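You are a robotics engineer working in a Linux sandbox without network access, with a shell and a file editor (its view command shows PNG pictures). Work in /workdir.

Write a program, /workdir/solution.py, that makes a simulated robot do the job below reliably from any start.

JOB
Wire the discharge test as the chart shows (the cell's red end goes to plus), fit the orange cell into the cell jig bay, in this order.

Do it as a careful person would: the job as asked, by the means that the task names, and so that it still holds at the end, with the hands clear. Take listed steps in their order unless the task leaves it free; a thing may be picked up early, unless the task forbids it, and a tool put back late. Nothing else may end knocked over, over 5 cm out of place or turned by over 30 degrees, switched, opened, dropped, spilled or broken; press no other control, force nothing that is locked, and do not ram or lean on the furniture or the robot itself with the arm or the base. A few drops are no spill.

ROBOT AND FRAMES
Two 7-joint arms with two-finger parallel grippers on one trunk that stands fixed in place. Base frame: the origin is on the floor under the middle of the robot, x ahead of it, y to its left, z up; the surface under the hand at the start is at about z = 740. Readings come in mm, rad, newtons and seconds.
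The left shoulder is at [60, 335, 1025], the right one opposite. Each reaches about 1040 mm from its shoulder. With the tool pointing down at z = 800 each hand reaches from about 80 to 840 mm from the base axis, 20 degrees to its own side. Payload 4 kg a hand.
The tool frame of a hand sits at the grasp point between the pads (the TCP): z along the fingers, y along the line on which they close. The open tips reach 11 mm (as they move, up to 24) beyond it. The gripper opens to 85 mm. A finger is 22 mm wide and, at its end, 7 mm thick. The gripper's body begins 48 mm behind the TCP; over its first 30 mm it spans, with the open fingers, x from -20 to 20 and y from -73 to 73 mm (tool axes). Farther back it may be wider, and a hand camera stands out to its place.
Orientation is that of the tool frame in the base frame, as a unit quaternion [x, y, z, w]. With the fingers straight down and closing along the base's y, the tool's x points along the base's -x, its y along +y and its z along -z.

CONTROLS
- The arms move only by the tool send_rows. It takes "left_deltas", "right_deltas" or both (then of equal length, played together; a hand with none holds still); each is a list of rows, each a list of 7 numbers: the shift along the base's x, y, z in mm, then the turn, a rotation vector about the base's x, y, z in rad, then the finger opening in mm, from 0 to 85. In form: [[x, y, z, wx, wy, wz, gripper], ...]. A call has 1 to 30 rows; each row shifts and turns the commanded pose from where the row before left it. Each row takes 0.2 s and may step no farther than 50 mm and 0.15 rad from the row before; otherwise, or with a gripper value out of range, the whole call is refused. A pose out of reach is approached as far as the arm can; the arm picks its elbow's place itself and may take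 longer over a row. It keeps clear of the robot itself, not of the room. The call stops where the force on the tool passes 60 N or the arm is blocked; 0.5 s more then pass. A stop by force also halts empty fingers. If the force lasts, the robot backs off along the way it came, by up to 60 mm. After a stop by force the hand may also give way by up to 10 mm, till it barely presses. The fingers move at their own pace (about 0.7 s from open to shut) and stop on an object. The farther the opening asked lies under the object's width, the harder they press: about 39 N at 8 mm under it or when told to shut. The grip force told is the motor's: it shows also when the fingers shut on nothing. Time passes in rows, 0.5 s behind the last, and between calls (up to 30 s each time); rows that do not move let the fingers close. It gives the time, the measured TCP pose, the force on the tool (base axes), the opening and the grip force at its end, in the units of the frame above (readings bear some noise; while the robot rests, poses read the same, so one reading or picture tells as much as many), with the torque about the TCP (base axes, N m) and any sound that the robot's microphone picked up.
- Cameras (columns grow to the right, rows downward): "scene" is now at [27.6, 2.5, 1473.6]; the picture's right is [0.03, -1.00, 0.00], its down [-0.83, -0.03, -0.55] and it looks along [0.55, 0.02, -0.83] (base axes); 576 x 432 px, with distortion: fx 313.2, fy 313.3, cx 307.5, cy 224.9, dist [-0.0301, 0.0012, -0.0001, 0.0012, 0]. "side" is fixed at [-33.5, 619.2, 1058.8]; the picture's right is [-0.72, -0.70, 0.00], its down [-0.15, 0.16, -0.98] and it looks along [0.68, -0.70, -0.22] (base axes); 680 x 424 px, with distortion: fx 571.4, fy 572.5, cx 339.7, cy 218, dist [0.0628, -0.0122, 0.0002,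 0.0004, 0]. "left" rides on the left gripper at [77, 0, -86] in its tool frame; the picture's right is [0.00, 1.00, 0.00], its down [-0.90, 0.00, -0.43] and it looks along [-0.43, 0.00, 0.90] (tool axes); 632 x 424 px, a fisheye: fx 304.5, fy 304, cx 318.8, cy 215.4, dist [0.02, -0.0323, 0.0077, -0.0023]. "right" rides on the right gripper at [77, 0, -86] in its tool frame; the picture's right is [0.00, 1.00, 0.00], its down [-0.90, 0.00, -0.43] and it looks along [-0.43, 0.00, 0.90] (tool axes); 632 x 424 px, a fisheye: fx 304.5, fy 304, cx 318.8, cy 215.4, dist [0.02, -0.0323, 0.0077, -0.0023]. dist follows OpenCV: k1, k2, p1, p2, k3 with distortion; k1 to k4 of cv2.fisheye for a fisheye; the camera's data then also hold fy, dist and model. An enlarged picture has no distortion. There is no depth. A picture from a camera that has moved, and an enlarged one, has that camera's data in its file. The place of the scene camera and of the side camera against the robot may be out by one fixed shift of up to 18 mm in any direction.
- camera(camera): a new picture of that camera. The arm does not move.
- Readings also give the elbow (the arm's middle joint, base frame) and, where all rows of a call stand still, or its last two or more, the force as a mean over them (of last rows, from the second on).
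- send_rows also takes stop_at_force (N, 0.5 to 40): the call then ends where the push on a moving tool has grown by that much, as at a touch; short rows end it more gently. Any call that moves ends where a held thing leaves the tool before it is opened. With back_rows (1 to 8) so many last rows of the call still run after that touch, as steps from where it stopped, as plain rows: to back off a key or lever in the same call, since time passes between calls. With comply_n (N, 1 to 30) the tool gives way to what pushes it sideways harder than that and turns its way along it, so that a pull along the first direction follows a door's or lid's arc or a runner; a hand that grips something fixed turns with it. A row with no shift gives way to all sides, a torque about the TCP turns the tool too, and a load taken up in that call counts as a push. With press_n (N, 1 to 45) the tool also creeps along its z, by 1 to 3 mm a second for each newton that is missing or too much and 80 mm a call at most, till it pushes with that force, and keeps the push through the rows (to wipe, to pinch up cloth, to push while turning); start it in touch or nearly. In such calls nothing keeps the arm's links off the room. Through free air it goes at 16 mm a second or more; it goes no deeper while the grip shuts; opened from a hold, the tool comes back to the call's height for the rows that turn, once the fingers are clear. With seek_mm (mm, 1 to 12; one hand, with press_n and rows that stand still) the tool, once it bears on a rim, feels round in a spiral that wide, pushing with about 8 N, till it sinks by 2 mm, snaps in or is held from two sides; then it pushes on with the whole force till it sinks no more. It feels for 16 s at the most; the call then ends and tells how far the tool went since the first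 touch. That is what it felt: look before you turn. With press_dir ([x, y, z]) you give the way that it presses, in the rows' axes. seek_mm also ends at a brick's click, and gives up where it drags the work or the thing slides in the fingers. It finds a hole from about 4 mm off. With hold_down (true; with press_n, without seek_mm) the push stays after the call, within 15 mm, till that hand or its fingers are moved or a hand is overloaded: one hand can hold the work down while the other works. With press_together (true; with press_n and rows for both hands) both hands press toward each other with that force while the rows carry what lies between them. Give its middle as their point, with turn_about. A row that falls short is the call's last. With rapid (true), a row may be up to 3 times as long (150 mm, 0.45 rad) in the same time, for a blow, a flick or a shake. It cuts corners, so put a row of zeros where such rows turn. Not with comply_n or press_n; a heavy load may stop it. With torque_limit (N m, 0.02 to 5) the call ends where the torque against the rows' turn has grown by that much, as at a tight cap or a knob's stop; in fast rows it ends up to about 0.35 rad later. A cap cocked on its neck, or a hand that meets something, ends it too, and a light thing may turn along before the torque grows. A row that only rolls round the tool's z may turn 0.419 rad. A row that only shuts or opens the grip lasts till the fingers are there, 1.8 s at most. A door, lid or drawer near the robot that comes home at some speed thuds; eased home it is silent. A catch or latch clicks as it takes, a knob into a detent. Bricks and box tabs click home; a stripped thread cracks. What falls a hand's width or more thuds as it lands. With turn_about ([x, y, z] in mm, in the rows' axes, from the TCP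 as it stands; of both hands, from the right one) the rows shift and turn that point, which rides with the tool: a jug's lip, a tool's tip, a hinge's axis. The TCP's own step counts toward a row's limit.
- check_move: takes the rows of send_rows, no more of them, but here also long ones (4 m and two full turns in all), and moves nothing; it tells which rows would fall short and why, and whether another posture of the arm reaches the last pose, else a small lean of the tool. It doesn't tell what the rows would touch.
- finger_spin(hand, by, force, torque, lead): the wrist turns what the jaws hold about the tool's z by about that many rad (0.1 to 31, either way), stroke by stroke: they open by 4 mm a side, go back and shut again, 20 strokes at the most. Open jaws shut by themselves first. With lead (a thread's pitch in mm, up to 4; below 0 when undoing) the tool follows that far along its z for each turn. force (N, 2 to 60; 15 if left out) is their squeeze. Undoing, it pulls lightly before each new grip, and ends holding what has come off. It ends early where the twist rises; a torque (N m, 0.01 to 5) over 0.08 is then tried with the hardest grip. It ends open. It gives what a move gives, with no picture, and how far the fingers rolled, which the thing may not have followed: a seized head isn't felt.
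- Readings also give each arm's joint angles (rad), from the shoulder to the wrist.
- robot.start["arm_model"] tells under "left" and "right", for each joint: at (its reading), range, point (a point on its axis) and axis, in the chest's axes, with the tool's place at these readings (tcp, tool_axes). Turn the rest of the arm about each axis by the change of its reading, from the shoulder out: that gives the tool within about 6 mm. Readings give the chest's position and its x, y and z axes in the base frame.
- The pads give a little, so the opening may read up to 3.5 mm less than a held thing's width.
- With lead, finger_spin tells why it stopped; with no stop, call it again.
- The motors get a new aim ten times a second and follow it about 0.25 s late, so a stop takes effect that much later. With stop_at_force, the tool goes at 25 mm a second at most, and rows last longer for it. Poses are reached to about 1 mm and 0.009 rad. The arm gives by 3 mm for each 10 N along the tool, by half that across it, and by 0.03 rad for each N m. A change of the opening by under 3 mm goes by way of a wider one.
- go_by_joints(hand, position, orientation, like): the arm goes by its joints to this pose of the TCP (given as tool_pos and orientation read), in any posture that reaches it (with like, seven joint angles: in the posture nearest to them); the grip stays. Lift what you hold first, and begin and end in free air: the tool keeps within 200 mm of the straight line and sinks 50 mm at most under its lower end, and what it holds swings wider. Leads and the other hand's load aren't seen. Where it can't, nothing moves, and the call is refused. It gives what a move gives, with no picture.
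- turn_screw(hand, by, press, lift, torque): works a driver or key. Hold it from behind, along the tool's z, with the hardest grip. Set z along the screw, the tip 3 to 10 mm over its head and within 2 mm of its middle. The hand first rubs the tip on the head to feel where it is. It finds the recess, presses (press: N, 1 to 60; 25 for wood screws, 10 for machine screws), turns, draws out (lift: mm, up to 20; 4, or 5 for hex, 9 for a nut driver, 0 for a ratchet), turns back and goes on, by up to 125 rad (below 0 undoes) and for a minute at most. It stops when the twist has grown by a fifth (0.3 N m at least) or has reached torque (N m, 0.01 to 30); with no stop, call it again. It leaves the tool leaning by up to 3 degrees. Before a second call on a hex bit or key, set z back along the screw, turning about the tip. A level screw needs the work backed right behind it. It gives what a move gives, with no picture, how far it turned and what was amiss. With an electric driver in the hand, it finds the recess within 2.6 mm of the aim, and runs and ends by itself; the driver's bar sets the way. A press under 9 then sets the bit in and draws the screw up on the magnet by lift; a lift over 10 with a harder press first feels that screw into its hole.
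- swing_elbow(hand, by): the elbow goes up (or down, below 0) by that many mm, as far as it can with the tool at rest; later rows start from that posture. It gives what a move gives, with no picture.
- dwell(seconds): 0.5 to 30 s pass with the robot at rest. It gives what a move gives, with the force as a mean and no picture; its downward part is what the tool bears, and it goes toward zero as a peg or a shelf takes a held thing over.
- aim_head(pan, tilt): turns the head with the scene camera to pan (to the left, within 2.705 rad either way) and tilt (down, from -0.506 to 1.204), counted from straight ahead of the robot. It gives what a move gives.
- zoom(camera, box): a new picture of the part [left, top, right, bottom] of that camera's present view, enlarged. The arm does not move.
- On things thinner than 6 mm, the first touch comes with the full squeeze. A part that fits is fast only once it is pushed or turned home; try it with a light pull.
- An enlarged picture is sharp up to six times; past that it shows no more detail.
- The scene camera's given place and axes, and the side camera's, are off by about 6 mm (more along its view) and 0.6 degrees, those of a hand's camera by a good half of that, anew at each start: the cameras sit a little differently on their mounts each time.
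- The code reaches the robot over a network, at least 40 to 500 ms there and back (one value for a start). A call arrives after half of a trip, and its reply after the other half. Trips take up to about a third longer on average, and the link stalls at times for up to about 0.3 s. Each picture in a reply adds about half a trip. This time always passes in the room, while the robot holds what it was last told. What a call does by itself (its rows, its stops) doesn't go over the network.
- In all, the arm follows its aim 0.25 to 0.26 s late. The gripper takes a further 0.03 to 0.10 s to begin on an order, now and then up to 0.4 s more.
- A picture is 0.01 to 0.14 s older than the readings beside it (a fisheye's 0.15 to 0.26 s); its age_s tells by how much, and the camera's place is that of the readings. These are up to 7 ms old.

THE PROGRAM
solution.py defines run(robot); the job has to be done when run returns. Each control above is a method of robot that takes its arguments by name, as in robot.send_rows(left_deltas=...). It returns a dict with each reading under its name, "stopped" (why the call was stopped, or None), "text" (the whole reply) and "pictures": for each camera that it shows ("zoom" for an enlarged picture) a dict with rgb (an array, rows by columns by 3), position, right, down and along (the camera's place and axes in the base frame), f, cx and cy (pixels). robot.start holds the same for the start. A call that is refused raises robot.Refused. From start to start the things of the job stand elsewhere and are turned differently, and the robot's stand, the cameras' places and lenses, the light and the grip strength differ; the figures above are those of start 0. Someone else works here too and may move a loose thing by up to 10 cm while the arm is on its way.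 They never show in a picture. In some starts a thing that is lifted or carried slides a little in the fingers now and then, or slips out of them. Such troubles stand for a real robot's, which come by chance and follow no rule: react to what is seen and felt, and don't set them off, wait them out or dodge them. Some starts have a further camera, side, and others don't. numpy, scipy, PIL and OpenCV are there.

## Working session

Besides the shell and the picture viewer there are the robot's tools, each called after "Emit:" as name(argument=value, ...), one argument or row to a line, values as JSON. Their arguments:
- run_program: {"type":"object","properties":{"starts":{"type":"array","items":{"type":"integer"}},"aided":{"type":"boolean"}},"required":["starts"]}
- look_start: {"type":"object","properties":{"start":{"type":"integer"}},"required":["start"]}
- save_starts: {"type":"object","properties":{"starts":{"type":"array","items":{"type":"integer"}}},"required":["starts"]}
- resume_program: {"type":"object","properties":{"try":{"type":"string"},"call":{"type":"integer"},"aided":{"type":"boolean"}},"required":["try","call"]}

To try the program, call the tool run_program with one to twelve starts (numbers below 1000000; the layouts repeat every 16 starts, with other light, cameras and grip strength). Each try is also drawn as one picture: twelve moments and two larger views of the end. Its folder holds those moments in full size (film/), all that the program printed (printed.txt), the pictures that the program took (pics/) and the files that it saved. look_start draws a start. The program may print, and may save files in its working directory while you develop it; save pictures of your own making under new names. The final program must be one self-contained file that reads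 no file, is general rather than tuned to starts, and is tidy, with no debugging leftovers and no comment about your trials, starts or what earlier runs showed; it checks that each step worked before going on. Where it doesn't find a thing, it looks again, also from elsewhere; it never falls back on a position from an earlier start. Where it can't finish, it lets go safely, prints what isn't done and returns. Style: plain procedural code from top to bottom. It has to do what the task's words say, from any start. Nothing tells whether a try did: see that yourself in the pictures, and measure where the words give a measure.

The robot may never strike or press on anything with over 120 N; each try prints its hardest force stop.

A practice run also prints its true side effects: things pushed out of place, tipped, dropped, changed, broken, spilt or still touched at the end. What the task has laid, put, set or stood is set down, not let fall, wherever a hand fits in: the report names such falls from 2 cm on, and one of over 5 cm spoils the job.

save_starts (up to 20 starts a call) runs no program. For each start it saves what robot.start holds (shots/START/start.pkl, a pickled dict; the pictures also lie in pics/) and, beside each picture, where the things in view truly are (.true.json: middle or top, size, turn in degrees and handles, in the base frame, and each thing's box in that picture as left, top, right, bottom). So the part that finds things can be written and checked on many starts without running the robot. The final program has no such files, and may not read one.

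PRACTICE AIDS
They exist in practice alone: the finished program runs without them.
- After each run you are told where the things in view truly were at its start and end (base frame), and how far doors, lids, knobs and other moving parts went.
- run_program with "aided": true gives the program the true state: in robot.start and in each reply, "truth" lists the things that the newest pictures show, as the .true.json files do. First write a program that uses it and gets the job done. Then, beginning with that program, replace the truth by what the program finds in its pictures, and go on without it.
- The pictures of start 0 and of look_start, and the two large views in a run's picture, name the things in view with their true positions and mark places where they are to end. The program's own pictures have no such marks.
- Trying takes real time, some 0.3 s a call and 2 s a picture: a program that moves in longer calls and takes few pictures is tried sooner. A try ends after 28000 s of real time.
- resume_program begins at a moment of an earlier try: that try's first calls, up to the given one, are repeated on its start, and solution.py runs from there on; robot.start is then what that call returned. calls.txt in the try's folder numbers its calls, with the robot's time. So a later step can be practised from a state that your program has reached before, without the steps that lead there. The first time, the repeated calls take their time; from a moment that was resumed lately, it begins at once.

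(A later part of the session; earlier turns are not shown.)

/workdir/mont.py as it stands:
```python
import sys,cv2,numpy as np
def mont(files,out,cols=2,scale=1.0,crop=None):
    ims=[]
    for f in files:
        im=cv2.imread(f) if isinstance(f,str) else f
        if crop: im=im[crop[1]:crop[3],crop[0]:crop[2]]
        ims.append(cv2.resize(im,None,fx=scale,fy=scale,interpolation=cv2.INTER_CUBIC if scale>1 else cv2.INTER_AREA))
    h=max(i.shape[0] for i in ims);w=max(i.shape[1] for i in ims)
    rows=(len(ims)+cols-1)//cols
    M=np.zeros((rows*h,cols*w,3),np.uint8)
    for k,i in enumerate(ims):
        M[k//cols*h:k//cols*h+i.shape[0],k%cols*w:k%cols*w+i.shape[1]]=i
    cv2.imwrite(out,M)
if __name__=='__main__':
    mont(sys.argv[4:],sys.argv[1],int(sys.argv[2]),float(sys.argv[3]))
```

Emit:
run_program(
  starts=[32,20,24,25,26,27,28,29,30,31,35,38],
)

```text
start 32: the program ran to its end; ended at 977 s after 482 calls; force stops 0; side effects: none; picture: runs/011_start32/film.png
truly, at the start (base frame, mm): green jumper lead middle [392.0, 186.0, 743.0]; green plug middle [487.0, 205.0, 746.0], turned -94.0 degrees; green plug middle [484.0, 155.0, 746.0], turned -93.0 degrees; yellow jumper lead middle [456.0, 118.0, 743.0]; yellow plug middle [553.0, 103.0, 746.0], turned -116.0 degrees; yellow plug middle [531.0, 58.0, 746.0], turned -116.0 degrees; black jumper lead middle [409.0, -54.0, 743.0]; black plug middle [483.0, 9.0, 746.0], turned -65.0 degrees; black plug middle [504.0, -37.0, 746.0], turned -65.0 degrees; red jumper lead middle [435.0, -124.0, 743.0]; red plug middle [526.0, -91.0, 746.0], turned -85.0 degrees; red plug middle [530.0, -141.0, 746.0], turned -85.0 degrees; white jumper lead middle [452.0, -256.0, 743.0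]; white plug middle [531.0, -200.0, 746.0], turned -69.0 degrees; white plug middle [549.0, -247.0, 746.0], turned -69.0 degrees; orange cell middle [540.0, 271.0, 754.0], turned -109.0 degrees
truly, at the end (base frame, mm): green jumper lead middle [504.0, 142.0, 760.0]; green plug middle [593.0, 198.0, 776.0], turned -90.0 degrees; green plug middle [593.0, 98.0, 776.0], turned -90.0 degrees; yellow jumper lead middle [503.0, 106.0, 760.0]; yellow plug middle [593.0, 158.0, 776.0], turned -90.0 degrees; yellow plug middle [593.0, 58.0, 776.0], turned -90.0 degrees; black jumper lead middle [501.0, -30.0, 763.0]; black plug middle [593.0, 18.0, 776.0], turned -90.0 degrees; black plug middle [593.0, -77.0, 776.0], turned -90.0 degrees; red jumper lead middle [507.0, -97.0, 766.0]; red plug middle [593.0, -22.0, 776.0], turned -90.0 degrees; red plug middle [593.0, -172.0, 776.0], turned -90.0 degrees; white jumper lead middle [501.0, -164.0, 767.0]; white plug middle [593.0, -117.0, 776.0], turned -90.0 degrees; white plug middle [593.0, -212.0, 776.0], turned -90.0 degrees; orange cell middle [639.0, 37.0, 817.0], turned -180.0 degrees

start 20: the program ran to its end; ended at 1163 s after 740 calls; force stops 0; side effects: none; picture: runs/011_start20/film.png
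truly, at the start (base frame, mm): green jumper lead middle [318.0, 182.0, 743.0]; green plug middle [413.0, 204.0, 746.0], turned -92.0 degrees; green plug middle [411.0, 154.0, 746.0], turned -92.0 degrees; yellow jumper lead middle [298.0, 70.0, 743.0]; yellow plug middle [383.0, 117.0, 746.0], turned -76.0 degrees; yellow plug middle [395.0, 69.0, 746.0], turned -76.0 degrees; black jumper lead middle [339.0, 18.0, 743.0]; black plug middle [438.0, 12.0, 746.0], turned -127.0 degrees; black plug middle [408.0, -28.0, 746.0], turned -127.0 degrees; red jumper lead middle [280.0, -83.0, 743.0]; red plug middle [377.0, -78.0, 746.0], turned -102.0 degrees; red plug middle [367.0, -127.0, 746.0], turned -102.0 degrees; white jumper lead middle [357.0, -265.0, 743.0]; white plug middle [435.0, -211.0, 746.0], turned -66.0 degrees; white plug middle [456.0, -257.0, 746.0], turned -66.0 degrees; orange cell middle [403.0, 265.0, 754.0], turned -83.0 degrees
truly, at the end (base frame, mm): green jumper lead middle [403.0, 149.0, 761.0]; green plug middle [493.0, 198.0, 776.0], turned -90.0 degrees; green plug middle [493.0, 98.0, 776.0], turned -90.0 degrees; yellow jumper lead middle [401.0, 108.0, 765.0]; yellow plug middle [493.0, 158.0, 776.0], turned -90.0 degrees; yellow plug middle [493.0, 58.0, 776.0], turned -90.0 degrees; black jumper lead middle [409.0, -44.0, 761.0]; black plug middle [493.0, 18.0, 776.0], turned -90.0 degrees; black plug middle [492.0, -77.0, 776.0], turned -91.0 degrees; red jumper lead middle [420.0, -97.0, 770.0]; red plug middle [493.0, -22.0, 776.0], turned 90.0 degrees; red plug middle [493.0, -172.0, 776.0], turned 90.0 degrees; white jumper lead middle [401.0, -157.0, 771.0]; white plug middle [493.0, -117.0, 776.0], turned -90.0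 degrees; white plug middle [493.0, -212.0, 776.0], turned -91.0 degrees; orange cell middle [541.0, 37.0, 817.0], turned 180.0 degrees

start 24: the program ran to its end; ended at 837 s after 430 calls; force stops 0; side effects: none; picture: runs/011_start24/film.png
truly, at the start (base frame, mm): green jumper lead middle [287.0, 201.0, 743.0]; green plug middle [384.0, 201.0, 746.0], turned -105.0 degrees; green plug middle [372.0, 153.0, 746.0], turned -105.0 degrees; yellow jumper lead middle [301.0, 69.0, 743.0]; yellow plug middle [395.0, 93.0, 746.0], turned -91.0 degrees; yellow plug middle [395.0, 43.0, 746.0], turned -91.0 degrees; black jumper lead middle [250.0, -19.0, 743.0]; black plug middle [344.0, 9.0, 746.0], turned -88.0 degrees; black plug middle [345.0, -41.0, 746.0], turned -88.0 degrees; red jumper lead middle [265.0, -107.0, 743.0]; red plug middle [362.0, -102.0, 746.0], turned -102.0 degrees; red plug middle [351.0, -151.0, 746.0], turned -102.0 degrees; white jumper lead middle [239.0, -243.0, 743.0]; white plug middle [326.0, -201.0, 746.0], turned -79.0 degrees; white plug middle [336.0, -251.0, 746.0], turned -79.0 degrees; orange cell middle [403.0, 262.0, 754.0], turned -93.0 degrees
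truly, at the end (base frame, mm): green jumper lead middle [354.0, 153.0, 758.0]; green plug middle [443.0, 198.0, 776.0], turned -90.0 degrees; green plug middle [443.0, 98.0, 776.0], turned -90.0 degrees; yellow jumper lead middle [351.0, 108.0, 765.0]; yellow plug middle [443.0, 158.0, 776.0], turned -90.0 degrees; yellow plug middle [443.0, 58.0, 776.0], turned -90.0 degrees; black jumper lead middle [351.0, -30.0, 763.0]; black plug middle [443.0, 18.0, 776.0], turned -90.0 degrees; black plug middle [443.0, -77.0, 776.0], turned -90.0 degrees; red jumper lead middle [357.0, -97.0, 766.0]; red plug middle [443.0, -22.0, 776.0], turned -90.0 degrees; red plug middle [443.0, -172.0, 776.0], turned -90.0 degrees; white jumper lead middle [351.0, -164.0, 766.0]; white plug middle [443.0, -117.0, 776.0], turned -90.0 degrees; white plug middle [443.0, -212.0, 776.0], turned -90.0 degrees; orange cell middle [489.0, 39.0, 817.0], turned 180.0 degrees

start 25: the program ran to its end; ended at 655 s after 431 calls; force stops 0; side effects: none; picture: runs/011_start25/film.png
truly, at the start (base frame, mm): green jumper lead middle [303.0, 100.0, 743.0]; green plug middle [373.0, 168.0, 746.0], turned -61.0 degrees; green plug middle [398.0, 124.0, 746.0], turned -61.0 degrees; yellow jumper lead middle [317.0, 23.0, 743.0]; yellow plug middle [411.0, 48.0, 746.0], turned -90.0 degrees; yellow plug middle [411.0, -2.0, 746.0], turned -90.0 degrees; black jumper lead middle [351.0, -55.0, 743.0]; black plug middle [448.0, -50.0, 746.0], turned -102.0 degrees; black plug middle [438.0, -99.0, 746.0], turned -102.0 degrees; red jumper lead middle [359.0, -208.0, 743.0]; red plug middle [436.0, -149.0, 746.0], turned -67.0 degrees; red plug middle [455.0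, -195.0, 746.0], turned -67.0 degrees; white jumper lead middle [281.0, -245.0, 743.0]; white plug middle [374.0, -222.0, 747.0], turned -91.0 degrees; white plug middle [376.0, -271.0, 746.0], turned -90.0 degrees; orange cell middle [502.0, 223.0, 754.0], turned -73.0 degrees
truly, at the end (base frame, mm): green jumper lead middle [402.0, 99.0, 762.0]; green plug middle [493.0, 148.0, 776.0], turned -90.0 degrees; green plug middle [493.0, 48.0, 776.0], turned -90.0 degrees; yellow jumper lead middle [401.0, 58.0, 765.0]; yellow plug middle [493.0, 108.0, 776.0], turned -90.0 degrees; yellow plug middle [493.0, 8.0, 776.0], turned -90.0 degrees; black jumper lead middle [401.0, -80.0, 762.0]; black plug middle [493.0, -32.0, 776.0], turned -90.0 degrees; black plug middle [493.0, -127.0, 776.0], turned -90.0 degrees; red jumper lead middle [407.0, -146.0, 768.0]; red plug middle [493.0, -72.0, 776.0], turned -90.0 degrees; red plug middle [493.0, -222.0, 776.0], turned -90.0 degrees; white jumper lead middle [401.0, -215.0, 764.0]; white plug middle [493.0, -167.0, 776.0], turned -90.0 degrees; white plug middle [493.0, -262.0, 776.0], turned -90.0 degrees; orange cell middle [541.0, -13.0, 817.0], turned -180.0 degrees

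start 26: the program ran to its end; ended at 767 s after 462 calls; force stops 0; side effects: none; picture: runs/011_start26/film.png
truly, at the start (base frame, mm): green jumper lead middle [341.0, 143.0, 743.0]; green plug middle [437.0, 160.0, 746.0], turned -95.0 degrees; green plug middle [433.0, 110.0, 746.0], turned -95.0 degrees; yellow jumper lead middle [292.0, 17.0, 743.0]; yellow plug middle [386.0, 42.0, 746.0], turned -90.0 degrees; yellow plug middle [386.0, -8.0, 746.0], turned -90.0 degrees; black jumper lead middle [354.0, -73.0, 743.0]; black plug middle [447.0, -54.0, 746.0], turned -89.0 degrees; black plug middle [449.0, -104.0, 746.0], turned -89.0 degrees; red jumper lead middle [271.0, -121.0, 743.0]; red plug middle [367.0, -108.0, 746.0], turned -97.0 degrees; red plug middle [360.0, -158.0, 746.0], turned -97.0 degrees; white jumper lead middle [327.0, -314.0, 743.0]; white plug middle [412.0, -267.0, 746.0], turned -75.0 degrees; white plug middle [425.0, -315.0, 746.0], turned -75.0 degrees; orange cell middle [378.0, 230.0, 754.0], turned -62.0 degrees
truly, at the end (base frame, mm): green jumper lead middle [402.0, 98.0, 762.0]; green plug middle [493.0, 148.0, 776.0], turned -90.0 degrees; green plug middle [493.0, 48.0, 776.0], turned -90.0 degrees; yellow jumper lead middle [401.0, 58.0, 765.0]; yellow plug middle [493.0, 108.0, 776.0], turned -90.0 degrees; yellow plug middle [493.0, 8.0, 776.0], turned -90.0 degrees; black jumper lead middle [402.0, -74.0, 763.0]; black plug middle [493.0, -32.0, 776.0], turned -90.0 degrees; black plug middle [493.0, -127.0, 776.0], turned -90.0 degrees; red jumper lead middle [407.0, -147.0, 766.0]; red plug middle [493.0, -72.0, 776.0], turned -90.0 degrees; red plug middle [493.0,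 -222.0, 776.0], turned -90.0 degrees; white jumper lead middle [401.0, -214.0, 767.0]; white plug middle [493.0, -167.0, 776.0], turned -90.0 degrees; white plug middle [493.0, -262.0, 776.0], turned -90.0 degrees; orange cell middle [541.0, -13.0, 817.0], turned -180.0 degrees

start 27: the program ran to its end; ended at 809 s after 479 calls; force stops 0; side effects: none; picture: runs/011_start27/film.png
truly, at the start (base frame, mm): green jumper lead middle [304.0, 196.0, 743.0]; green plug middle [400.0, 213.0, 746.0], turned -94.0 degrees; green plug middle [396.0, 164.0, 746.0], turned -94.0 degrees; yellow jumper lead middle [318.0, 91.0, 743.0]; yellow plug middle [415.0, 104.0, 746.0], turned -97.0 degrees; yellow plug middle [409.0, 54.0, 746.0], turned -97.0 degrees; black jumper lead middle [350.0, -40.0, 743.0]; black plug middle [432.0, 13.0, 746.0], turned -72.0 degrees; black plug middle [448.0, -35.0, 746.0], turned -72.0 degrees; red jumper lead middle [342.0, -111.0, 743.0]; red plug middle [436.0, -85.0, 746.0], turned -89.0 degrees; red plug middle [436.0, -135.0, 746.0], turned -89.0 degrees; white jumper lead middle [236.0, -183.0, 740.0]; white plug middle [331.0, -163.0, 746.0], turned -93.0 degrees; white plug middle [328.0, -213.0, 746.0], turned -93.0 degrees; orange cell middle [410.0, 275.0, 754.0], turned -69.0 degrees
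truly, at the end (base frame, mm): green jumper lead middle [408.0, 144.0, 764.0]; green plug middle [493.0, 198.0, 776.0], turned -90.0 degrees; green plug middle [493.0, 98.0, 776.0], turned -90.0 degrees; yellow jumper lead middle [401.0, 108.0, 765.0]; yellow plug middle [493.0, 158.0, 776.0], turned -90.0 degrees; yellow plug middle [493.0, 58.0, 776.0], turned -90.0 degrees; black jumper lead middle [402.0, -27.0, 762.0]; black plug middle [493.0, 18.0, 776.0], turned -90.0 degrees; black plug middle [493.0, -77.0, 776.0], turned -90.0 degrees; red jumper lead middle [407.0, -97.0, 765.0]; red plug middle [493.0, -22.0, 776.0], turned -90.0 degrees; red plug middle [493.0, -172.0, 776.0], turned -90.0 degrees; white jumper lead middle [401.0, -164.0, 766.0]; white plug middle [493.0, -117.0, 776.0], turned -90.0 degrees; white plug middle [493.0, -212.0, 776.0], turned -90.0 degrees; orange cell middle [539.0, 39.0, 818.0], turned 180.0 degrees

start 28: the program ran to its end; ended at 680 s after 437 calls; force stops 0; side effects: none; picture: runs/011_start28/film.png
truly, at the start (base frame, mm): green jumper lead middle [237.0, 133.0, 743.0]; green plug middle [330.0, 162.0, 746.0], turned -88.0 degrees; green plug middle [332.0, 112.0, 746.0], turned -88.0 degrees; yellow jumper lead middle [298.0, 13.0, 743.0]; yellow plug middle [377.0, 74.0, 746.0], turned -66.0 degrees; yellow plug middle [392.0, 26.0, 746.0], turned -67.0 degrees; black jumper lead middle [261.0, -55.0, 743.0]; black plug middle [359.0, -51.0, 746.0], turned -101.0 degrees; black plug middle [347.0, -97.0, 746.0], turned -102.0 degrees; red jumper lead middle [275.0, -209.0, 743.0]; red plug middle [350.0, -147.0, 746.0], turned -66.0 degrees; red plug middle [371.0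, -193.0, 746.0], turned -66.0 degrees; white jumper lead middle [280.0, -316.0, 743.0]; white plug middle [361.0, -268.0, 746.0], turned -69.0 degrees; white plug middle [379.0, -315.0, 746.0], turned -69.0 degrees; orange cell middle [348.0, 206.0, 754.0], turned -85.0 degrees
truly, at the end (base frame, mm): green jumper lead middle [354.0, 104.0, 759.0]; green plug middle [443.0, 148.0, 776.0], turned -90.0 degrees; green plug middle [443.0, 48.0, 776.0], turned -90.0 degrees; yellow jumper lead middle [351.0, 58.0, 764.0]; yellow plug middle [443.0, 108.0, 776.0], turned -90.0 degrees; yellow plug middle [443.0, 8.0, 776.0], turned -90.0 degrees; black jumper lead middle [351.0, -80.0, 763.0]; black plug middle [443.0, -32.0, 776.0], turned -90.0 degrees; black plug middle [443.0, -127.0, 776.0], turned -90.0 degrees; red jumper lead middle [357.0, -146.0, 766.0]; red plug middle [443.0, -72.0, 776.0], turned -90.0 degrees; red plug middle [443.0, -222.0, 776.0], turned -90.0 degrees; white jumper lead middle [351.0, -208.0, 767.0]; white plug middle [443.0, -167.0, 776.0], turned -90.0 degrees; white plug middle [443.0, -262.0, 776.0], turned -90.0 degrees; orange cell middle [490.0, -12.0, 817.0], turned 180.0 degrees

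start 29: the program ran to its end; ended at 712 s after 444 calls; force stops 0; side effects: none; picture: runs/011_start29/film.png
truly, at the start (base frame, mm): green jumper lead middle [387.0, 170.0, 743.0]; green plug middle [468.0, 224.0, 746.0], turned -71.0 degrees; green plug middle [484.0, 177.0, 746.0], turned -71.0 degrees; yellow jumper lead middle [339.0, 80.0, 743.0]; yellow plug middle [434.0, 96.0, 746.0], turned -95.0 degrees; yellow plug middle [430.0, 46.0, 746.0], turned -95.0 degrees; black jumper lead middle [409.0, -47.0, 743.0]; black plug middle [489.0, 8.0, 746.0], turned -71.0 degrees; black plug middle [506.0, -40.0, 746.0], turned -71.0 degrees; red jumper lead middle [384.0, -145.0, 743.0]; red plug middle [469.0, -98.0, 746.0], turned -76.0 degrees; red plug middle [481.0, -147.0, 746.0], turned -76.0 degrees; white jumper lead middle [330.0, -218.0, 743.0]; white plug middle [418.0, -177.0, 746.0], turned -80.0 degrees; white plug middle [427.0, -227.0, 746.0], turned -80.0 degrees; orange cell middle [445.0, 289.0, 754.0], turned -64.0 degrees
truly, at the end (base frame, mm): green jumper lead middle [451.0, 148.0, 764.0]; green plug middle [543.0, 198.0, 776.0], turned -90.0 degrees; green plug middle [543.0, 98.0, 776.0], turned -90.0 degrees; yellow jumper lead middle [451.0, 108.0, 766.0]; yellow plug middle [543.0, 158.0, 776.0], turned -90.0 degrees; yellow plug middle [543.0, 58.0, 776.0], turned -90.0 degrees; black jumper lead middle [451.0, -30.0, 764.0]; black plug middle [543.0, 18.0, 776.0], turned -90.0 degrees; black plug middle [543.0, -77.0, 776.0], turned -90.0 degrees; red jumper lead middle [457.0, -97.0, 767.0]; red plug middle [543.0, -22.0, 776.0], turned -90.0 degrees; red plug middle [543.0, -172.0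, 776.0], turned -90.0 degrees; white jumper lead middle [451.0, -164.0, 767.0]; white plug middle [543.0, -117.0, 776.0], turned -90.0 degrees; white plug middle [543.0, -212.0, 776.0], turned -90.0 degrees; orange cell middle [591.0, 37.0, 817.0], turned -180.0 degrees

start 30: the program ran to its end; ended at 740 s after 434 calls; force stops 0; side effects: none; picture: runs/011_start30/film.png
truly, at the start (base frame, mm): green jumper lead middle [350.0, 230.0, 743.0]; green plug middle [448.0, 250.0, 746.0], turned -101.0 degrees; green plug middle [438.0, 201.0, 746.0], turned -101.0 degrees; yellow jumper lead middle [350.0, 94.0, 743.0]; yellow plug middle [442.0, 126.0, 746.0], turned -86.0 degrees; yellow plug middle [445.0, 76.0, 746.0], turned -86.0 degrees; black jumper lead middle [332.0, 9.0, 743.0]; black plug middle [423.0, 43.0, 746.0], turned -84.0 degrees; black plug middle [428.0, -7.0, 746.0], turned -84.0 degrees; red jumper lead middle [326.0, -69.0, 743.0]; red plug middle [423.0, -73.0, 746.0], turned -107.0 degrees; red plug middle [408.0, -121.0, 746.0], turned -107.0 degrees; white jumper lead middle [237.0, -180.0, 741.0]; white plug middle [335.0, -177.0, 746.0], turned -103.0 degrees; white plug middle [323.0, -226.0, 746.0], turned -103.0 degrees; orange cell middle [355.0, 273.0, 754.0], turned -92.0 degrees
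truly, at the end (base frame, mm): green jumper lead middle [402.0, 139.0, 764.0]; green plug middle [493.0, 198.0, 776.0], turned -90.0 degrees; green plug middle [493.0, 98.0, 776.0], turned -91.0 degrees; yellow jumper lead middle [402.0, 108.0, 763.0]; yellow plug middle [493.0, 158.0, 776.0], turned -90.0 degrees; yellow plug middle [493.0, 58.0, 776.0], turned -90.0 degrees; black jumper lead middle [402.0, -27.0, 762.0]; black plug middle [493.0, 18.0, 776.0], turned -90.0 degrees; black plug middle [493.0, -77.0, 776.0], turned -91.0 degrees; red jumper lead middle [407.0, -97.0, 765.0]; red plug middle [493.0, -22.0, 776.0], turned -90.0 degrees; red plug middle [493.0, -172.0, 776.0], turned -90.0 degrees; white jumper lead middle [401.0, -164.0, 766.0]; white plug middle [493.0, -117.0, 776.0], turned -90.0 degrees; white plug middle [493.0, -212.0, 776.0], turned -90.0 degrees; orange cell middle [541.0, 38.0, 817.0], turned -180.0 degrees

start 31: the program ran to its end; ended at 800 s after 476 calls; force stops 0; side effects: none; picture: runs/011_start31/film.png
truly, at the start (base frame, mm): green jumper lead middle [299.0, 164.0, 743.0]; green plug middle [396.0, 156.0, 746.0], turned -109.0 degrees; green plug middle [379.0, 109.0, 746.0], turned -109.0 degrees; yellow jumper lead middle [311.0, 29.0, 744.0]; yellow plug middle [403.0, 63.0, 746.0], turned -85.0 degrees; yellow plug middle [406.0, 9.0, 746.0], turned -85.0 degrees; black jumper lead middle [360.0, -34.0, 743.0]; black plug middle [457.0, -40.0, 746.0], turned -108.0 degrees; black plug middle [442.0, -87.0, 746.0], turned -108.0 degrees; red jumper lead middle [273.0, -151.0, 743.0]; red plug middle [368.0, -138.0, 746.0], turned -97.0 degrees; red plug middle [362.0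, -188.0, 746.0], turned -97.0 degrees; white jumper lead middle [299.0, -225.0, 743.0]; white plug middle [396.0, -232.0, 746.0], turned -109.0 degrees; white plug middle [380.0, -279.0, 746.0], turned -109.0 degrees; orange cell middle [423.0, 233.0, 754.0], turned -72.0 degrees
truly, at the end (base frame, mm): green jumper lead middle [405.0, 98.0, 762.0]; green plug middle [493.0, 148.0, 776.0], turned -90.0 degrees; green plug middle [493.0, 48.0, 776.0], turned -90.0 degrees; yellow jumper lead middle [401.0, 58.0, 765.0]; yellow plug middle [493.0, 108.0, 776.0], turned -90.0 degrees; yellow plug middle [493.0, 8.0, 776.0], turned -90.0 degrees; black jumper lead middle [401.0, -80.0, 763.0]; black plug middle [493.0, -32.0, 776.0], turned -90.0 degrees; black plug middle [493.0, -127.0, 776.0], turned -90.0 degrees; red jumper lead middle [407.0, -147.0, 766.0]; red plug middle [493.0, -72.0, 776.0], turned -90.0 degrees; red plug middle [493.0, -222.0, 776.0], turned -90.0 degrees; white jumper lead middle [401.0, -214.0, 767.0]; white plug middle [493.0, -167.0, 776.0], turned -90.0 degrees; white plug middle [493.0, -262.0, 776.0], turned -90.0 degrees; orange cell middle [539.0, -13.0, 817.0], turned 180.0 degrees

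start 35: the program ran to its end; ended at 1421 s after 832 calls; force stops 0; side effects: none; picture: runs/011_start35/film.png
truly, at the start (base frame, mm): green jumper lead middle [358.0, 181.0, 743.0]; green plug middle [447.0, 226.0, 746.0], turned -86.0 degrees; green plug middle [451.0, 176.0, 746.0], turned -86.0 degrees; yellow jumper lead middle [346.0, 70.0, 743.0]; yellow plug middle [440.0, 93.0, 746.0], turned -91.0 degrees; yellow plug middle [439.0, 43.0, 746.0], turned -91.0 degrees; black jumper lead middle [329.0, -21.0, 743.0]; black plug middle [426.0, -7.0, 746.0], turned -97.0 degrees; black plug middle [420.0, -57.0, 746.0], turned -97.0 degrees; red jumper lead middle [313.0, -148.0, 743.0]; red plug middle [409.0, -149.0, 746.0], turned -105.0 degrees; red plug middle [396.0, -197.0, 746.0], turned -105.0 degrees; white jumper lead middle [290.0, -293.0, 743.0]; white plug middle [381.0, -258.0, 746.0], turned -84.0 degrees; white plug middle [386.0, -307.0, 746.0], turned -84.0 degrees; orange cell middle [331.0, 235.0, 754.0], turned -104.0 degrees
truly, at the end (base frame, mm): green jumper lead middle [402.0, 88.0, 765.0]; green plug middle [493.0, 148.0, 776.0], turned -90.0 degrees; green plug middle [493.0, 48.0, 776.0], turned -90.0 degrees; yellow jumper lead middle [417.0, 48.0, 765.0]; yellow plug middle [493.0, 108.0, 776.0], turned 90.0 degrees; yellow plug middle [493.0, 8.0, 776.0], turned 102.0 degrees; black jumper lead middle [402.0, -80.0, 762.0]; black plug middle [493.0, -32.0, 776.0], turned -90.0 degrees; black plug middle [493.0, -127.0, 776.0], turned -90.0 degrees; red jumper lead middle [407.0, -147.0, 765.0]; red plug middle [493.0, -72.0, 776.0], turned -90.0 degrees; red plug middle [493.0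, -222.0, 776.0], turned -90.0 degrees; white jumper lead middle [401.0, -215.0, 766.0]; white plug middle [493.0, -167.0, 776.0], turned -90.0 degrees; white plug middle [493.0, -262.0, 776.0], turned -90.0 degrees; orange cell middle [539.0, -13.0, 817.0], turned -180.0 degrees

start 38: the program ran to its end; ended at 856 s after 441 calls; force stops 0; side effects: none; picture: runs/011_start38/film.png
truly, at the start (base frame, mm): green jumper lead middle [387.0, 153.0, 743.0]; green plug middle [484.0, 151.0, 746.0], turned -107.0 degrees; green plug middle [470.0, 103.0, 746.0], turned -107.0 degrees; yellow jumper lead middle [391.0, 39.0, 743.0]; yellow plug middle [485.0, 64.0, 746.0], turned -90.0 degrees; yellow plug middle [485.0, 14.0, 746.0], turned -90.0 degrees; black jumper lead middle [350.0, -32.0, 743.0]; black plug middle [447.0, -28.0, 746.0], turned -102.0 degrees; black plug middle [437.0, -77.0, 746.0], turned -102.0 degrees; red jumper lead middle [403.0, -105.0, 743.0]; red plug middle [500.0, -99.0, 746.0], turned -104.0 degrees; red plug middle [489.0, -147.0, 746.0], turned -103.0 degrees; white jumper lead middle [352.0, -274.0, 743.0]; white plug middle [449.0, -269.0, 746.0], turned -102.0 degrees; white plug middle [438.0, -318.0, 746.0], turned -102.0 degrees; orange cell middle [368.0, 208.0, 754.0], turned -86.0 degrees
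truly, at the end (base frame, mm): green jumper lead middle [452.0, 96.0, 763.0]; green plug middle [543.0, 148.0, 776.0], turned -90.0 degrees; green plug middle [543.0, 48.0, 776.0], turned -90.0 degrees; yellow jumper lead middle [452.0, 58.0, 763.0]; yellow plug middle [543.0, 108.0, 776.0], turned -90.0 degrees; yellow plug middle [543.0, 8.0, 776.0], turned -90.0 degrees; black jumper lead middle [453.0, -71.0, 760.0]; black plug middle [543.0, -32.0, 776.0], turned -90.0 degrees; black plug middle [543.0, -127.0, 776.0], turned -91.0 degrees; red jumper lead middle [457.0, -149.0, 764.0]; red plug middle [543.0, -72.0, 776.0], turned -90.0 degrees; red plug middle [543.0, -222.0, 776.0], turned -90.0 degrees; white jumper lead middle [451.0, -215.0, 765.0]; white plug middle [543.0, -167.0, 776.0], turned -90.0 degrees; white plug middle [543.0, -262.0, 776.0], turned -90.0 degrees; orange cell middle [591.0, -13.0, 817.0], turned 180.0 degrees
```

```bash
cd /workdir && python3 lg2.py 011_start20,011_start35 | cut -c1-300; cat runs/011_start*/printed.txt | head
```

```text
== 011_start20 bench 500.27 37.42 739.93 -0.07 mount 2.4 -1.5 -1.6 0 0.2 -0.2 miss 0.41 6 7 5 6 5 6 bench 500.81 38.37 740.53 -0.02 mount -1.8 4.2 -0.2 0.1 0 -0.2 miss 0.29 6 8 4 6 5 6 
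66 V-=- S-=- P(-96,116,6 y-2 p0 r4) 2.0 l w=11.9 IN  
116 V-=- S-=-0.5 P(-81,162,6 y47 p0 r-3) 2.0 l w=12.0 IN  |V-=-0.5 S-=-0.5
166 V+=- S+=- P(-125,77,6 y15 p0 r-3) -2.6 l s20 d50 w=12.0 IN  
223 V+=-1.0 S+=- P(-94,19,6 y-54 p0 r4) 1.7 r d10 w=12.3 IN  |V+=0.0 S+=-0.5
288 F-=- IN=- P(-98,-61,6 y-38 p0 r4) 2.0 r w=11.9 IN  
335 F-=- IN=-0.5 P(-67,-34,6 y16 p0 r-2) 2.0 r w=12.2 IN  |F-=-0.5 IN=-0.5
385 F+=- L+=- P(-131,-114,6 y-11 p0 r-2) -2.8 r w=0.0 +9 plug_in False 
412 F+=- L+=- P(-131,-113,6 y-9 p0 r-2) -2.7 r C 2.8(-169,-108,-0 w39 t-12) spot -75-90 y0 w=3.1 laid 
464 F+=- L+=- P(-129,-160,6 y-75 p0 r-1) 2.0 r w=12.1 IN  
515 F+=- L+=0.0 P(-107,-130,15 y78 p-9 r-17) 2.0 l *the held thing left the to w=0.0 +2.7 plug_in False 
555 F+=- L+=-0.5 P(-109,-125,12 y96 p-10 r-15) 2.0 l w=12.2 *it sank and bears again or pushed False -4.4 0.1 4.7 12.2 plug_in False 
627 F+=- L+=-0.5 P(-108,-124,11 y79 p-12 r-16) 2.0 l C 2.4(-115,-154,15 w39 t74) spot -75-92 y38 w=3.1 laid 
688 F+=- L+=0.0 P(-82,-108,12 y62 p-11 r-3) 1.3 l s39 d59 w=2.6 plug_in False 
728 F+=- L+=0.0 P(-87,-101,9 y70 p-10 r-8) -0.8 l s30 d59 C 2.4(-100,-136,14 w42 t74) spot -85-80 y42 w=3.6 laid 
788 F+=- L+=0.0 P(-88,-102,11 y77 p-14 r-16) -0.8 l s29 d49 w=3.4 +3 plug_in False 
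829 F+=- L+=-0.5 P(-99,-102,10 y88 p-11 r-10) -1.3 l s20 d20 C 2.3(-101,-141,14 w43 t87) spot -85-146 y42 w=3.4 laid |F+=- L+=0.0
890 OUT=- L-=- P(-72,-252,6 y25 p0 r-1) 2.0 r w=12.0 IN  
940 OUT=0.0 L-=- P(-59,-267,6 y-36 p0 r1) -0.7 r o17 w=12.1 IN  |OUT=0.0 L-=0.0|V-=-0.5 S-=-0.5|V+=-0.5 S+=-0.5|F-=-0.5 IN=0.0
1004 F+=- L+=0.0 P(-85,-130,9 y78 p-15 r2) 0.5 l o17 d19 w=12.1 IN  |F+=-0.5 L+=-0.5|OUT=-0.5 L-=-0.5|V-=-0.5 S-=-0.5|V+=-0.5 S+=-0.5|F-=-0.5 IN=0.0|F+=0.5 L+=0.0
1084 OUT=0.0 L-=0.0 plus 90 cell -97 227 12.5 -172.50478649139407 w=70.0 carried True cell 40.9 -0.2 77.9 90.02387349307538 pressed True cell 40.6 -0.4 78 89.98145519196987 |V-=-0.5 S-=-0.5|V+=-0.5 S+=-0.5|F-=0.0 IN=0.5|F+=0.0 L+=0.0
1160 OUT=0.0 L-=-0.5
== 011_start35 short(-58,-163,129>-64,-160,128) bench 499.12 -12.14 739.52 0.22 mount -1.6 2.8 3.9 0 0.2 0 miss 0.45 5 7 4 6 5 6 bench 500.89 -12.66 740.55 0.35 mount -5.8 -1.1 2.9 0 -0 -0 miss 0.44 6 8 5 6 5 6 
71 V-=- S-=- P(-56,187,6 y4 p0 r1) 2.0 l w=11.9 IN  
126 V-=- S-=-0.5 P(-80,181,6 y45 p0 r-2) 2.0 l w=12.1 IN  |V-=-0.5 S-=-0.5
181 V+=- S+=- P(-68,56,6 y-2 p0 r6) -4.6 l s60 d60 C 2.0(-154,53,-1 w87 t1) spot -7535 y-0 w=3.7 laid 
239 V+=- S+=- P(-100,103,6 y49 p0 r3) 2.0 l w=12.0 IN  
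290 V+=-0.5 S+=- P(-76,40,8 y-70 p-3 r18) -10.8 r d10 C 2.4(-92,80,11 w45 t-72) spot -6526 y-32 w=3.3 laid 
354 V+=-0.5 S+=- P(-84,38,13 y-76 p-14 r-20) 1.9 r d10 w=16.8 plug_in False 
396 V+=-0.5 S+=- P(-85,38,13 y-75 p-21 r-2) -10.3 r d9 C 1.0(-101,83,33 w79 t-68) spot -6532 y-32 w=3.2 laid 
464 V+=-0.5 S+=- P(-94,41,13 y-54 p-27 r-3) -inf l C -0.5(-126,81,30 w76 t-54) spot -6526 y-32 w=3.1 laid 
520 V+=-0.5 S+=- P(-85,43,14 y-46 p-24 r-3) -inf l C -2.5(-119,73,31 w73 t-42) spot -6526 y-32 w=2.6 laid 
576 V+=-0.5 S+=- P(-84,43,14 y-44 p-25 r-4) -inf l C -3.3(-119,71,31 w74 t-37) spot -6532 y-32 w=2.8 laid 
632 V+=0.0 S+=- P(-84,47,14 y-43 p-26 r-6) -inf l C 1.1(-121,76,33 w77 t-37) spot -6532 y-32 w=2.6 laid 
688 V+=-0.5 S+=- P(-88,48,13 y-44 p-24 r-6) -inf l C 1.3(-123,76,30 w71 t-37) spot -6532 y-32 w=2.7 laid |V+=0.0 S+=-
750 F-=- IN=- P(-86,-44,6 y2 p0 r5) 2.0 r w=12.3 IN  
802 F-=- IN=-0.5 P(-74,-3,6 y46 p0 r-3) 2.0 r w=12.1 IN  |F-=-0.5 IN=-0.5
856 F+=- L+=- P(-99,-135,6 y-15 p0 r-4) 2.0 r w=11.8 IN  
910 F+=0.0 L+=- P(-100,-179,6 y-59 p0 r3) 2.0 r w=11.8 IN  |F+=0.0 L+=0.5
966 OUT=- L-=- P(-128,-247,6 y7 p0 r2) 2.0 r w=12.0 IN  
1021 OUT=0.0 L-=- P(-104,-288,6 y-62 p0 r1) 2.0 r w=12.2 IN  |OUT=0.0 L-=0.0|V-=0.0 S-=-0.5
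1082 V+=-0.5 S+=- P(-85,47,14 y-43 p-24 r-6) -inf l C 1.2(-120,74,31 w73 t-32) spot -7520 y-38 w=2.8 laid 
1140 V+=-0.5 S+=- P(-92,45,12 y-56 p-14 r-0) -6.9 l C 0.2(-118,73,33 w74 t-44) spot -7520 y-38 w=2.8 laid 
1195 V+=0.0 S+=- P(-95,42,13 y-52 p-22 r-1) -inf l C -2.5(-123,71,28 w66 t-42) spot -7520 y-38 w=2.7 laid 
1251 V+=-0.5 S+=- P(-91,39,12 y-49 p-22 r-1) 2.0 l w=12.4 IN  |V+=0.0 S+=0.0|F-=0.0 IN=-0.5|F+=-0.5 L+=0.0|OUT=0.5 L-=0.5|V-=-0.5 S-=-0.5|V+=-0.5 S+=-0.5|F-=-0.5 IN=0.0|F+=0.0 L+=0.0
1334 OUT=0.0 L-=0.0 plus 90 cell -167.5 247.7 12.5 165.96149444580078 w=69.9 carried True cell 38.5 -0.8 77.4 90.06805957853794 pressed True cell 38.8 -0.8 77.4 90.55137176811695 |V-=-0.5 S-=-0.5|V+=0.0 S+=0.0|F-=-0.5 IN=-0.5|F+=0.0 L+=0.0
1418 OUT=0.0 L-=0.5
```

View /workdir/runs/011_start35/film.png

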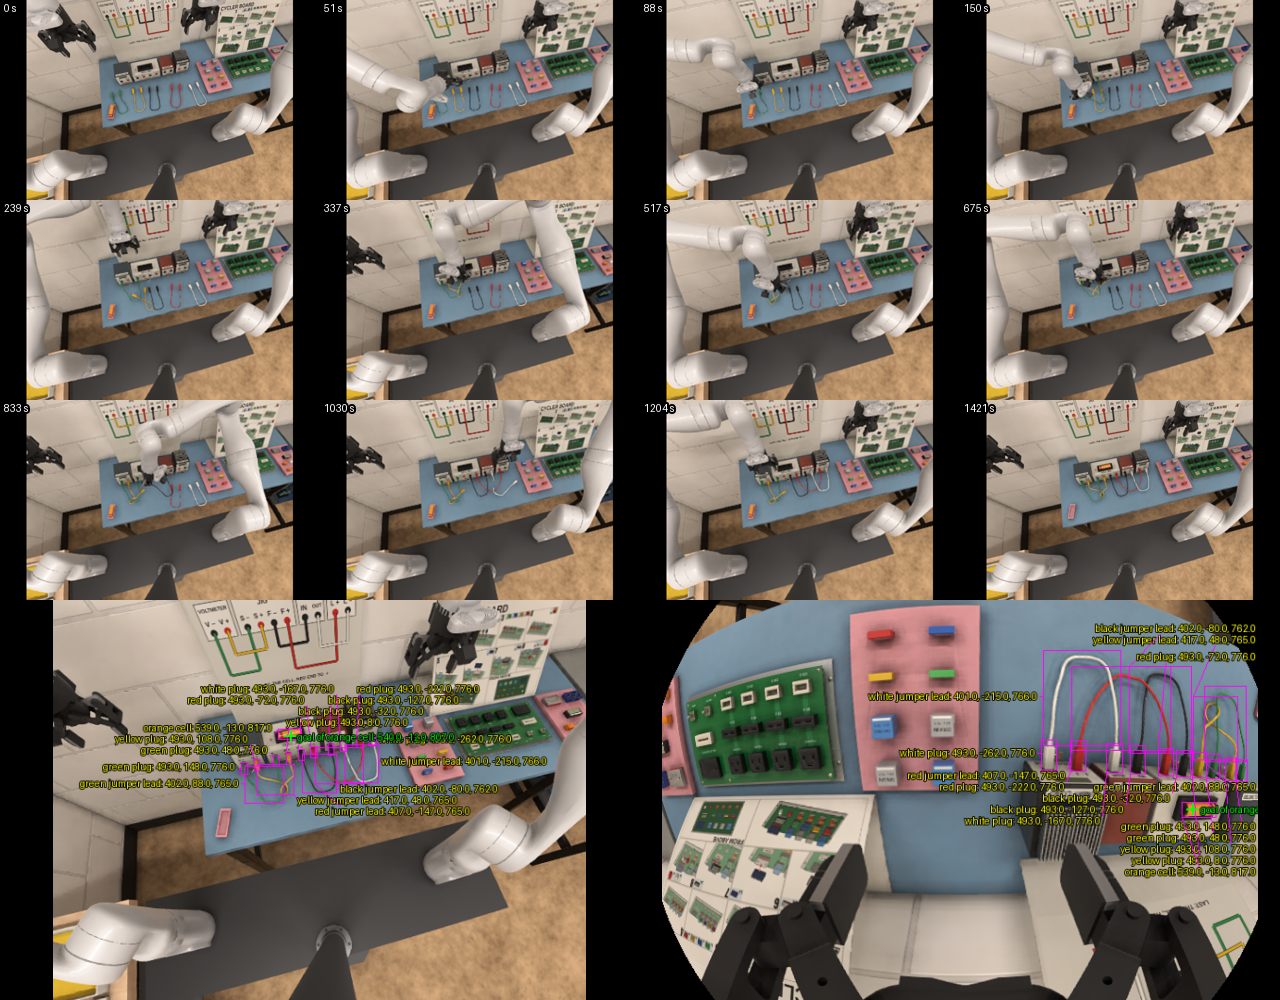

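```bash
cd /workdir && python3 lg2.py 011_start32,011_start24,011_start25,011_start26,011_start27,011_start28,011_start29,011_start30,011_start31,011_start38 | sed -E 's/\|[A-Z+=0-9. -]*//g; s/^== ([^ ]*).*/== \1/' | grep -vE '^[0-9]+ [^ ]+ [^ ]+ P\([^)]*\) 2.0 [lr] w=1[12].[0-9] IN *$' | cut -c1-260
```

```text
== 011_start32
88 V-=- S-=- P(-124,117,6 y-4 p0 r2) 0.1 l w=12.2 IN  
222 V+=- S+=- P(-55,69,6 y-27 p0 r-0) 1.4 l s50 d50 w=11.9 IN  
506 F+=- L+=- P(-82,-130,6 y6 p0 r-1) 1.8 r s20 d20 w=12.0 IN  
713 OUT=-0.5 L-=- P(-54,-270,6 y-37 p0 r1) -4.2 r o17 C 2.8(-84,-246,0 w39 t-36) spot -75-255 y-38 w=3.2 laid 
870 OUT=0.0 L-=-0.5 plus 90 cell -59.7 233.1 12.5 161.1338653564453 w=69.9 carried True cell 38.9 -0.8 77.9 90.26269959658384 pressed True cell 39 -0.8 77.7 90.41136248409748 
972 OUT=0.0 L-=0.0
== 011_start24
209 V+=- S+=- P(-62,55,6 y-0 p0 r-3) 1.1 l s60 d60 w=11.9 IN  
733 OUT=-0.5 L-=-0.5 plus 90 cell -46.6 223.7 12.5 176.99223709106448 w=69.6 carried True cell 39 1.3 77.7 89.96324920654297 pressed True cell 38.9 1.3 78.1 89.99885365366936 
834 OUT=-0.5 L-=-0.5
== 011_start25
161 V+=- S+=- P(-97,60,6 y1 p0 r-2) 1.4 l s50 d50 w=11.9 IN  
575 OUT=0.0 L-=0.0 plus 90 cell 1.9 235.1 12.5 -163.4094390869141 w=70.2 carried True cell 40.2 0.4 77.4 90.18863855302332 pressed True cell 40.2 0.1 76.7 89.90932083129883 
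653 OUT=0.0 L-=-0.5
== 011_start26
187 V+=- S+=- P(-122,54,6 y1 p0 r-3) 1.9 l s10 d10 w=11.8 IN  
474 F+=- L+=0.0 P(-114,-96,6 y66 p0 r-4) 1.5 l s10 d40 w=12.3 IN  
677 OUT=0.0 L-=0.0 plus 90 cell -121.9 241.1 12.5 -151.91152095794678 w=70.2 carried True cell 40.2 -0.7 77 89.87050367891788 pressed True cell 40.6 -0.6 77.3 90.03006559610367 
764 OUT=-0.5 L-=0.0
== 011_start27
182 V+=- S+=- P(-93,67,6 y-6 p0 r-1) 0.8 l s60 d80 w=12.1 IN  
248 V+=0.0 S+=- P(-122,13,6 y-68 p0 r4) -8.7 r C 2.8(-136,48,0 w39 t-67) spot -6514 y-32 w=2.8 laid 
476 F+=- L+=- P(-73,-124,6 y2 p0 r-2) 1.4 r s50 d50 w=12.3 IN  
720 OUT=0.0 L-=0.0 plus 90 cell -90.4 236.5 12.5 -159.51721096038818 w=70.1 carried True cell 39.5 1.9 77.6 90.01885697990656 pressed True cell 39.3 1.9 77.3 90.13500688225031 
806 OUT=0.0 L-=0.0
== 011_start28
166 V+=- S+=- P(-80,82,6 y24 p0 r-5) 1.0 l s60 d80 w=12.1 IN  
598 OUT=0.0 L-=0.0 plus 90 cell -101.5 218.3 13.5 -175.27566766738892 w=70.1 carried True cell 39.5 0.6 77.4 89.8202018737793 pressed True cell 39.9 0.2 77.4 89.84353637695312 
678 OUT=0.0 L-=0.0
== 011_start29
173 V+=- S+=- P(-123,58,6 y-5 p0 r-2) 1.8 l s20 d20 w=11.9 IN  
626 OUT=0.0 L-=0.0 plus 90 cell -104.6 250.3 12.5 -154.099196434021 w=69.9 carried True cell 39 -0.9 78.4 89.74210739135742 pressed True cell 40.5 -1 77.9 89.83124923706055 
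709 OUT=-0.5 L-=-0.5
== 011_start30
238 V+=-0.5 S+=- P(-52,38,6 y-28 p0 r7) -0.5 l w=12.0 IN  
350 F-=- IN=-0.5 P(-76,-3,6 y46 p0 r-4) 1.9 r d10 w=12.0 IN  
455 F+=- L+=0.0 P(-68,-115,6 y40 p0 r-5) 1.4 r s30 d50 w=12.1 IN  
652 OUT=0.5 L-=0.5 plus 90 cell -144.4 235.3 12.5 178.21191024780273 w=70.2 carried True cell 40.6 0.1 77.4 89.60698699951173 pressed True cell 40.7 0.4 77.9 89.67199325561523 
737 OUT=0.5 L-=0.5
== 011_start31
179 V+=- S+=- P(-105,74,6 y6 p0 r-1) 1.2 l s50 d70 w=12.0 IN  
244 V+=-0.5 S+=- P(-120,20,6 y-56 p0 r5) 1.8 r w=12.1 IN  
471 F+=0.0 L+=- P(-124,-176,6 y-70 p0 r6) -8.2 r C 2.9(-136,-141,-0 w38 t-70) spot -75-160 y-38 w=2.5 laid 
710 OUT=0.0 L-=0.0 plus 90 cell -76.9 245 12.5 -162.51713657379153 w=70.0 carried True cell 39.1 -0.5 77.2 90.22129687666893 pressed True cell 38.9 -1 77.3 90.19881352782251 
797 OUT=0.0 L-=0.0
== 011_start38
207 V+=- S+=- P(-72,76,6 y1 p0 r-4) -1.8 l w=11.8 IN  
336 F-=- IN=- P(-121,-63,6 y-13 p0 r1) -1.6 r d30 w=12.3 IN  
464 F+=- L+=- P(-69,-133,6 y-14 p0 r3) 0.3 r o17 w=12.2 IN  
526 F+=- L+=0.0 P(-57,-102,6 y37 p0 r-4) 1.0 r s40 d70 w=11.9 IN  
752 OUT=0.0 L-=0.0 plus 90 cell -180.5 220.6 12.9 -175.95480203628543 w=70.0 carried True cell 40 -1.4 78.3 89.99577036499977 pressed True cell 40.3 -1.3 78 90.11899447441101 
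852 OUT=0.0 L-=0.0
```

```bash
cd /workdir && cat c10.py ds.py lib.py
```

```text
from ds import *
import time
ims=[]
run=sys.argv[1]
for s in sys.argv[2:]:
    s,tmax=s.split(':')
    D=load(s,run); prev=None
    for x in D:
        if x[0]=='ends': prev=x
        if x[0]!='survey' or prev is None or x[1]>float(tmax): continue
        col=prev[3]; prev=None; h=x[2]; W=x[6]; c=x[3]+12*AHEAD
        vs=[label(dict(v),x[5],W) for v in x[4]]
        cloud={k:lead_points(vs,k) for k in (*CHART,'metal')}; cloud['fixed']=fixed_points(vs,c,W)
        P=[levelled(p) for p in find_plugs(vs,col) if np.linalg.norm(p[:3]-c)<20]
        ims.append((s,x[1],col,h,c,P,cloud))
pickle.dump(ims,open('/tmp/cl_%s_%s.pkl'%(run,sys.argv[2].split(':')[0]),'wb'))
from lib import *
STARTS=[1,2,3,4,5,6,7,9,10,12]
def load(s,run='008'):
    return pickle.load(open(f'/workdir/runs/{run}_start{s}/data.pkl','rb'))
COL={'green':(0,200,0),'yellow':(0,220,220),'black':(0,0,0),'red':(0,0,255),'white':(255,255,255),'metal':(128,128,128),'stock':(200,150,255)}
def tone_of(d,h):
    v=[x for x in d if x[0]=='over' and x[1]==h][0][2]; y=WORK_Y[h]
    spots = np.array(list(itertools.product(range(-220, -20, 5), range(y - 150, y + 150, 5), [0])))
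    return np.array([np.nanmedian(sample(p.astype(float), project(v, spots), np.nan)) for p in v["rgb"].transpose(2, 0, 1)])
def show_labels(v):
    im=np.zeros_like(v['rgb'])+np.uint8([160,120,90])
    im[np.all([h>0 for h in v['hidden'].values()],0)]=(110,80,110)
    for c,d in v['depths'].items(): im[d>0]=COL[c]
    return im
def local(s,i):
    b,d=load(s); return [x for x in d if x[0]=='local'][i]
import lib
DBG=lib.DBG=[]
def wired_of(T): return [n for n in SOCKETS for P in T.values() for c,_,_ in P if np.linalg.norm(c-socket_place(n)+AHEAD*7)<9]
def plan_picture(cloud,centre,half=90,k=3.3):
    n=int(2*half*k); im=np.zeros((n+int(70*k),n,3),np.uint8)+np.uint8([160,120,90])
    P=lambda p:(int((p[1]-centre[1]+half)*k),int((p[0]-centre[0]+half)*k))
    cv2.line(im,P((0,-999)),P((0,999)),(50,50,50),1); cv2.line(im,(0,n),(n,n),(0,0,0),2)
    allb=[(b,c) for c,B in cloud.items() for b in B]
    for b,c in sorted(allb,key=lambda t:t[0][2]):
        if P(b)[1]<n: cv2.circle(im,P(b),max(1,int(b[3]*k*.35)),COL[c],-1)
        cv2.circle(im,(P(b)[1],int(n+68*k-b[2]*k)),1,COL[c],-1)
    return im,P
def tri(vs,px):
    A=np.zeros((3,3));b=np.zeros(3)
    for v,p in zip(vs,px):
        r=rays(v,p); r/=np.linalg.norm(r); M=np.eye(3)-np.outer(r,r); A+=M; b+=M@v['place']
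    return np.linalg.solve(A,b)
import glob,pickle,sys
exec(''.join(open(f).read() for f in sorted(glob.glob('/workdir/src/[0-9]*.py'))))
from mont import mont
np.set_printoptions(precision=1,suppress=True,linewidth=170)
def bgr(v): return v['rgb'][...,::-1].copy()
```

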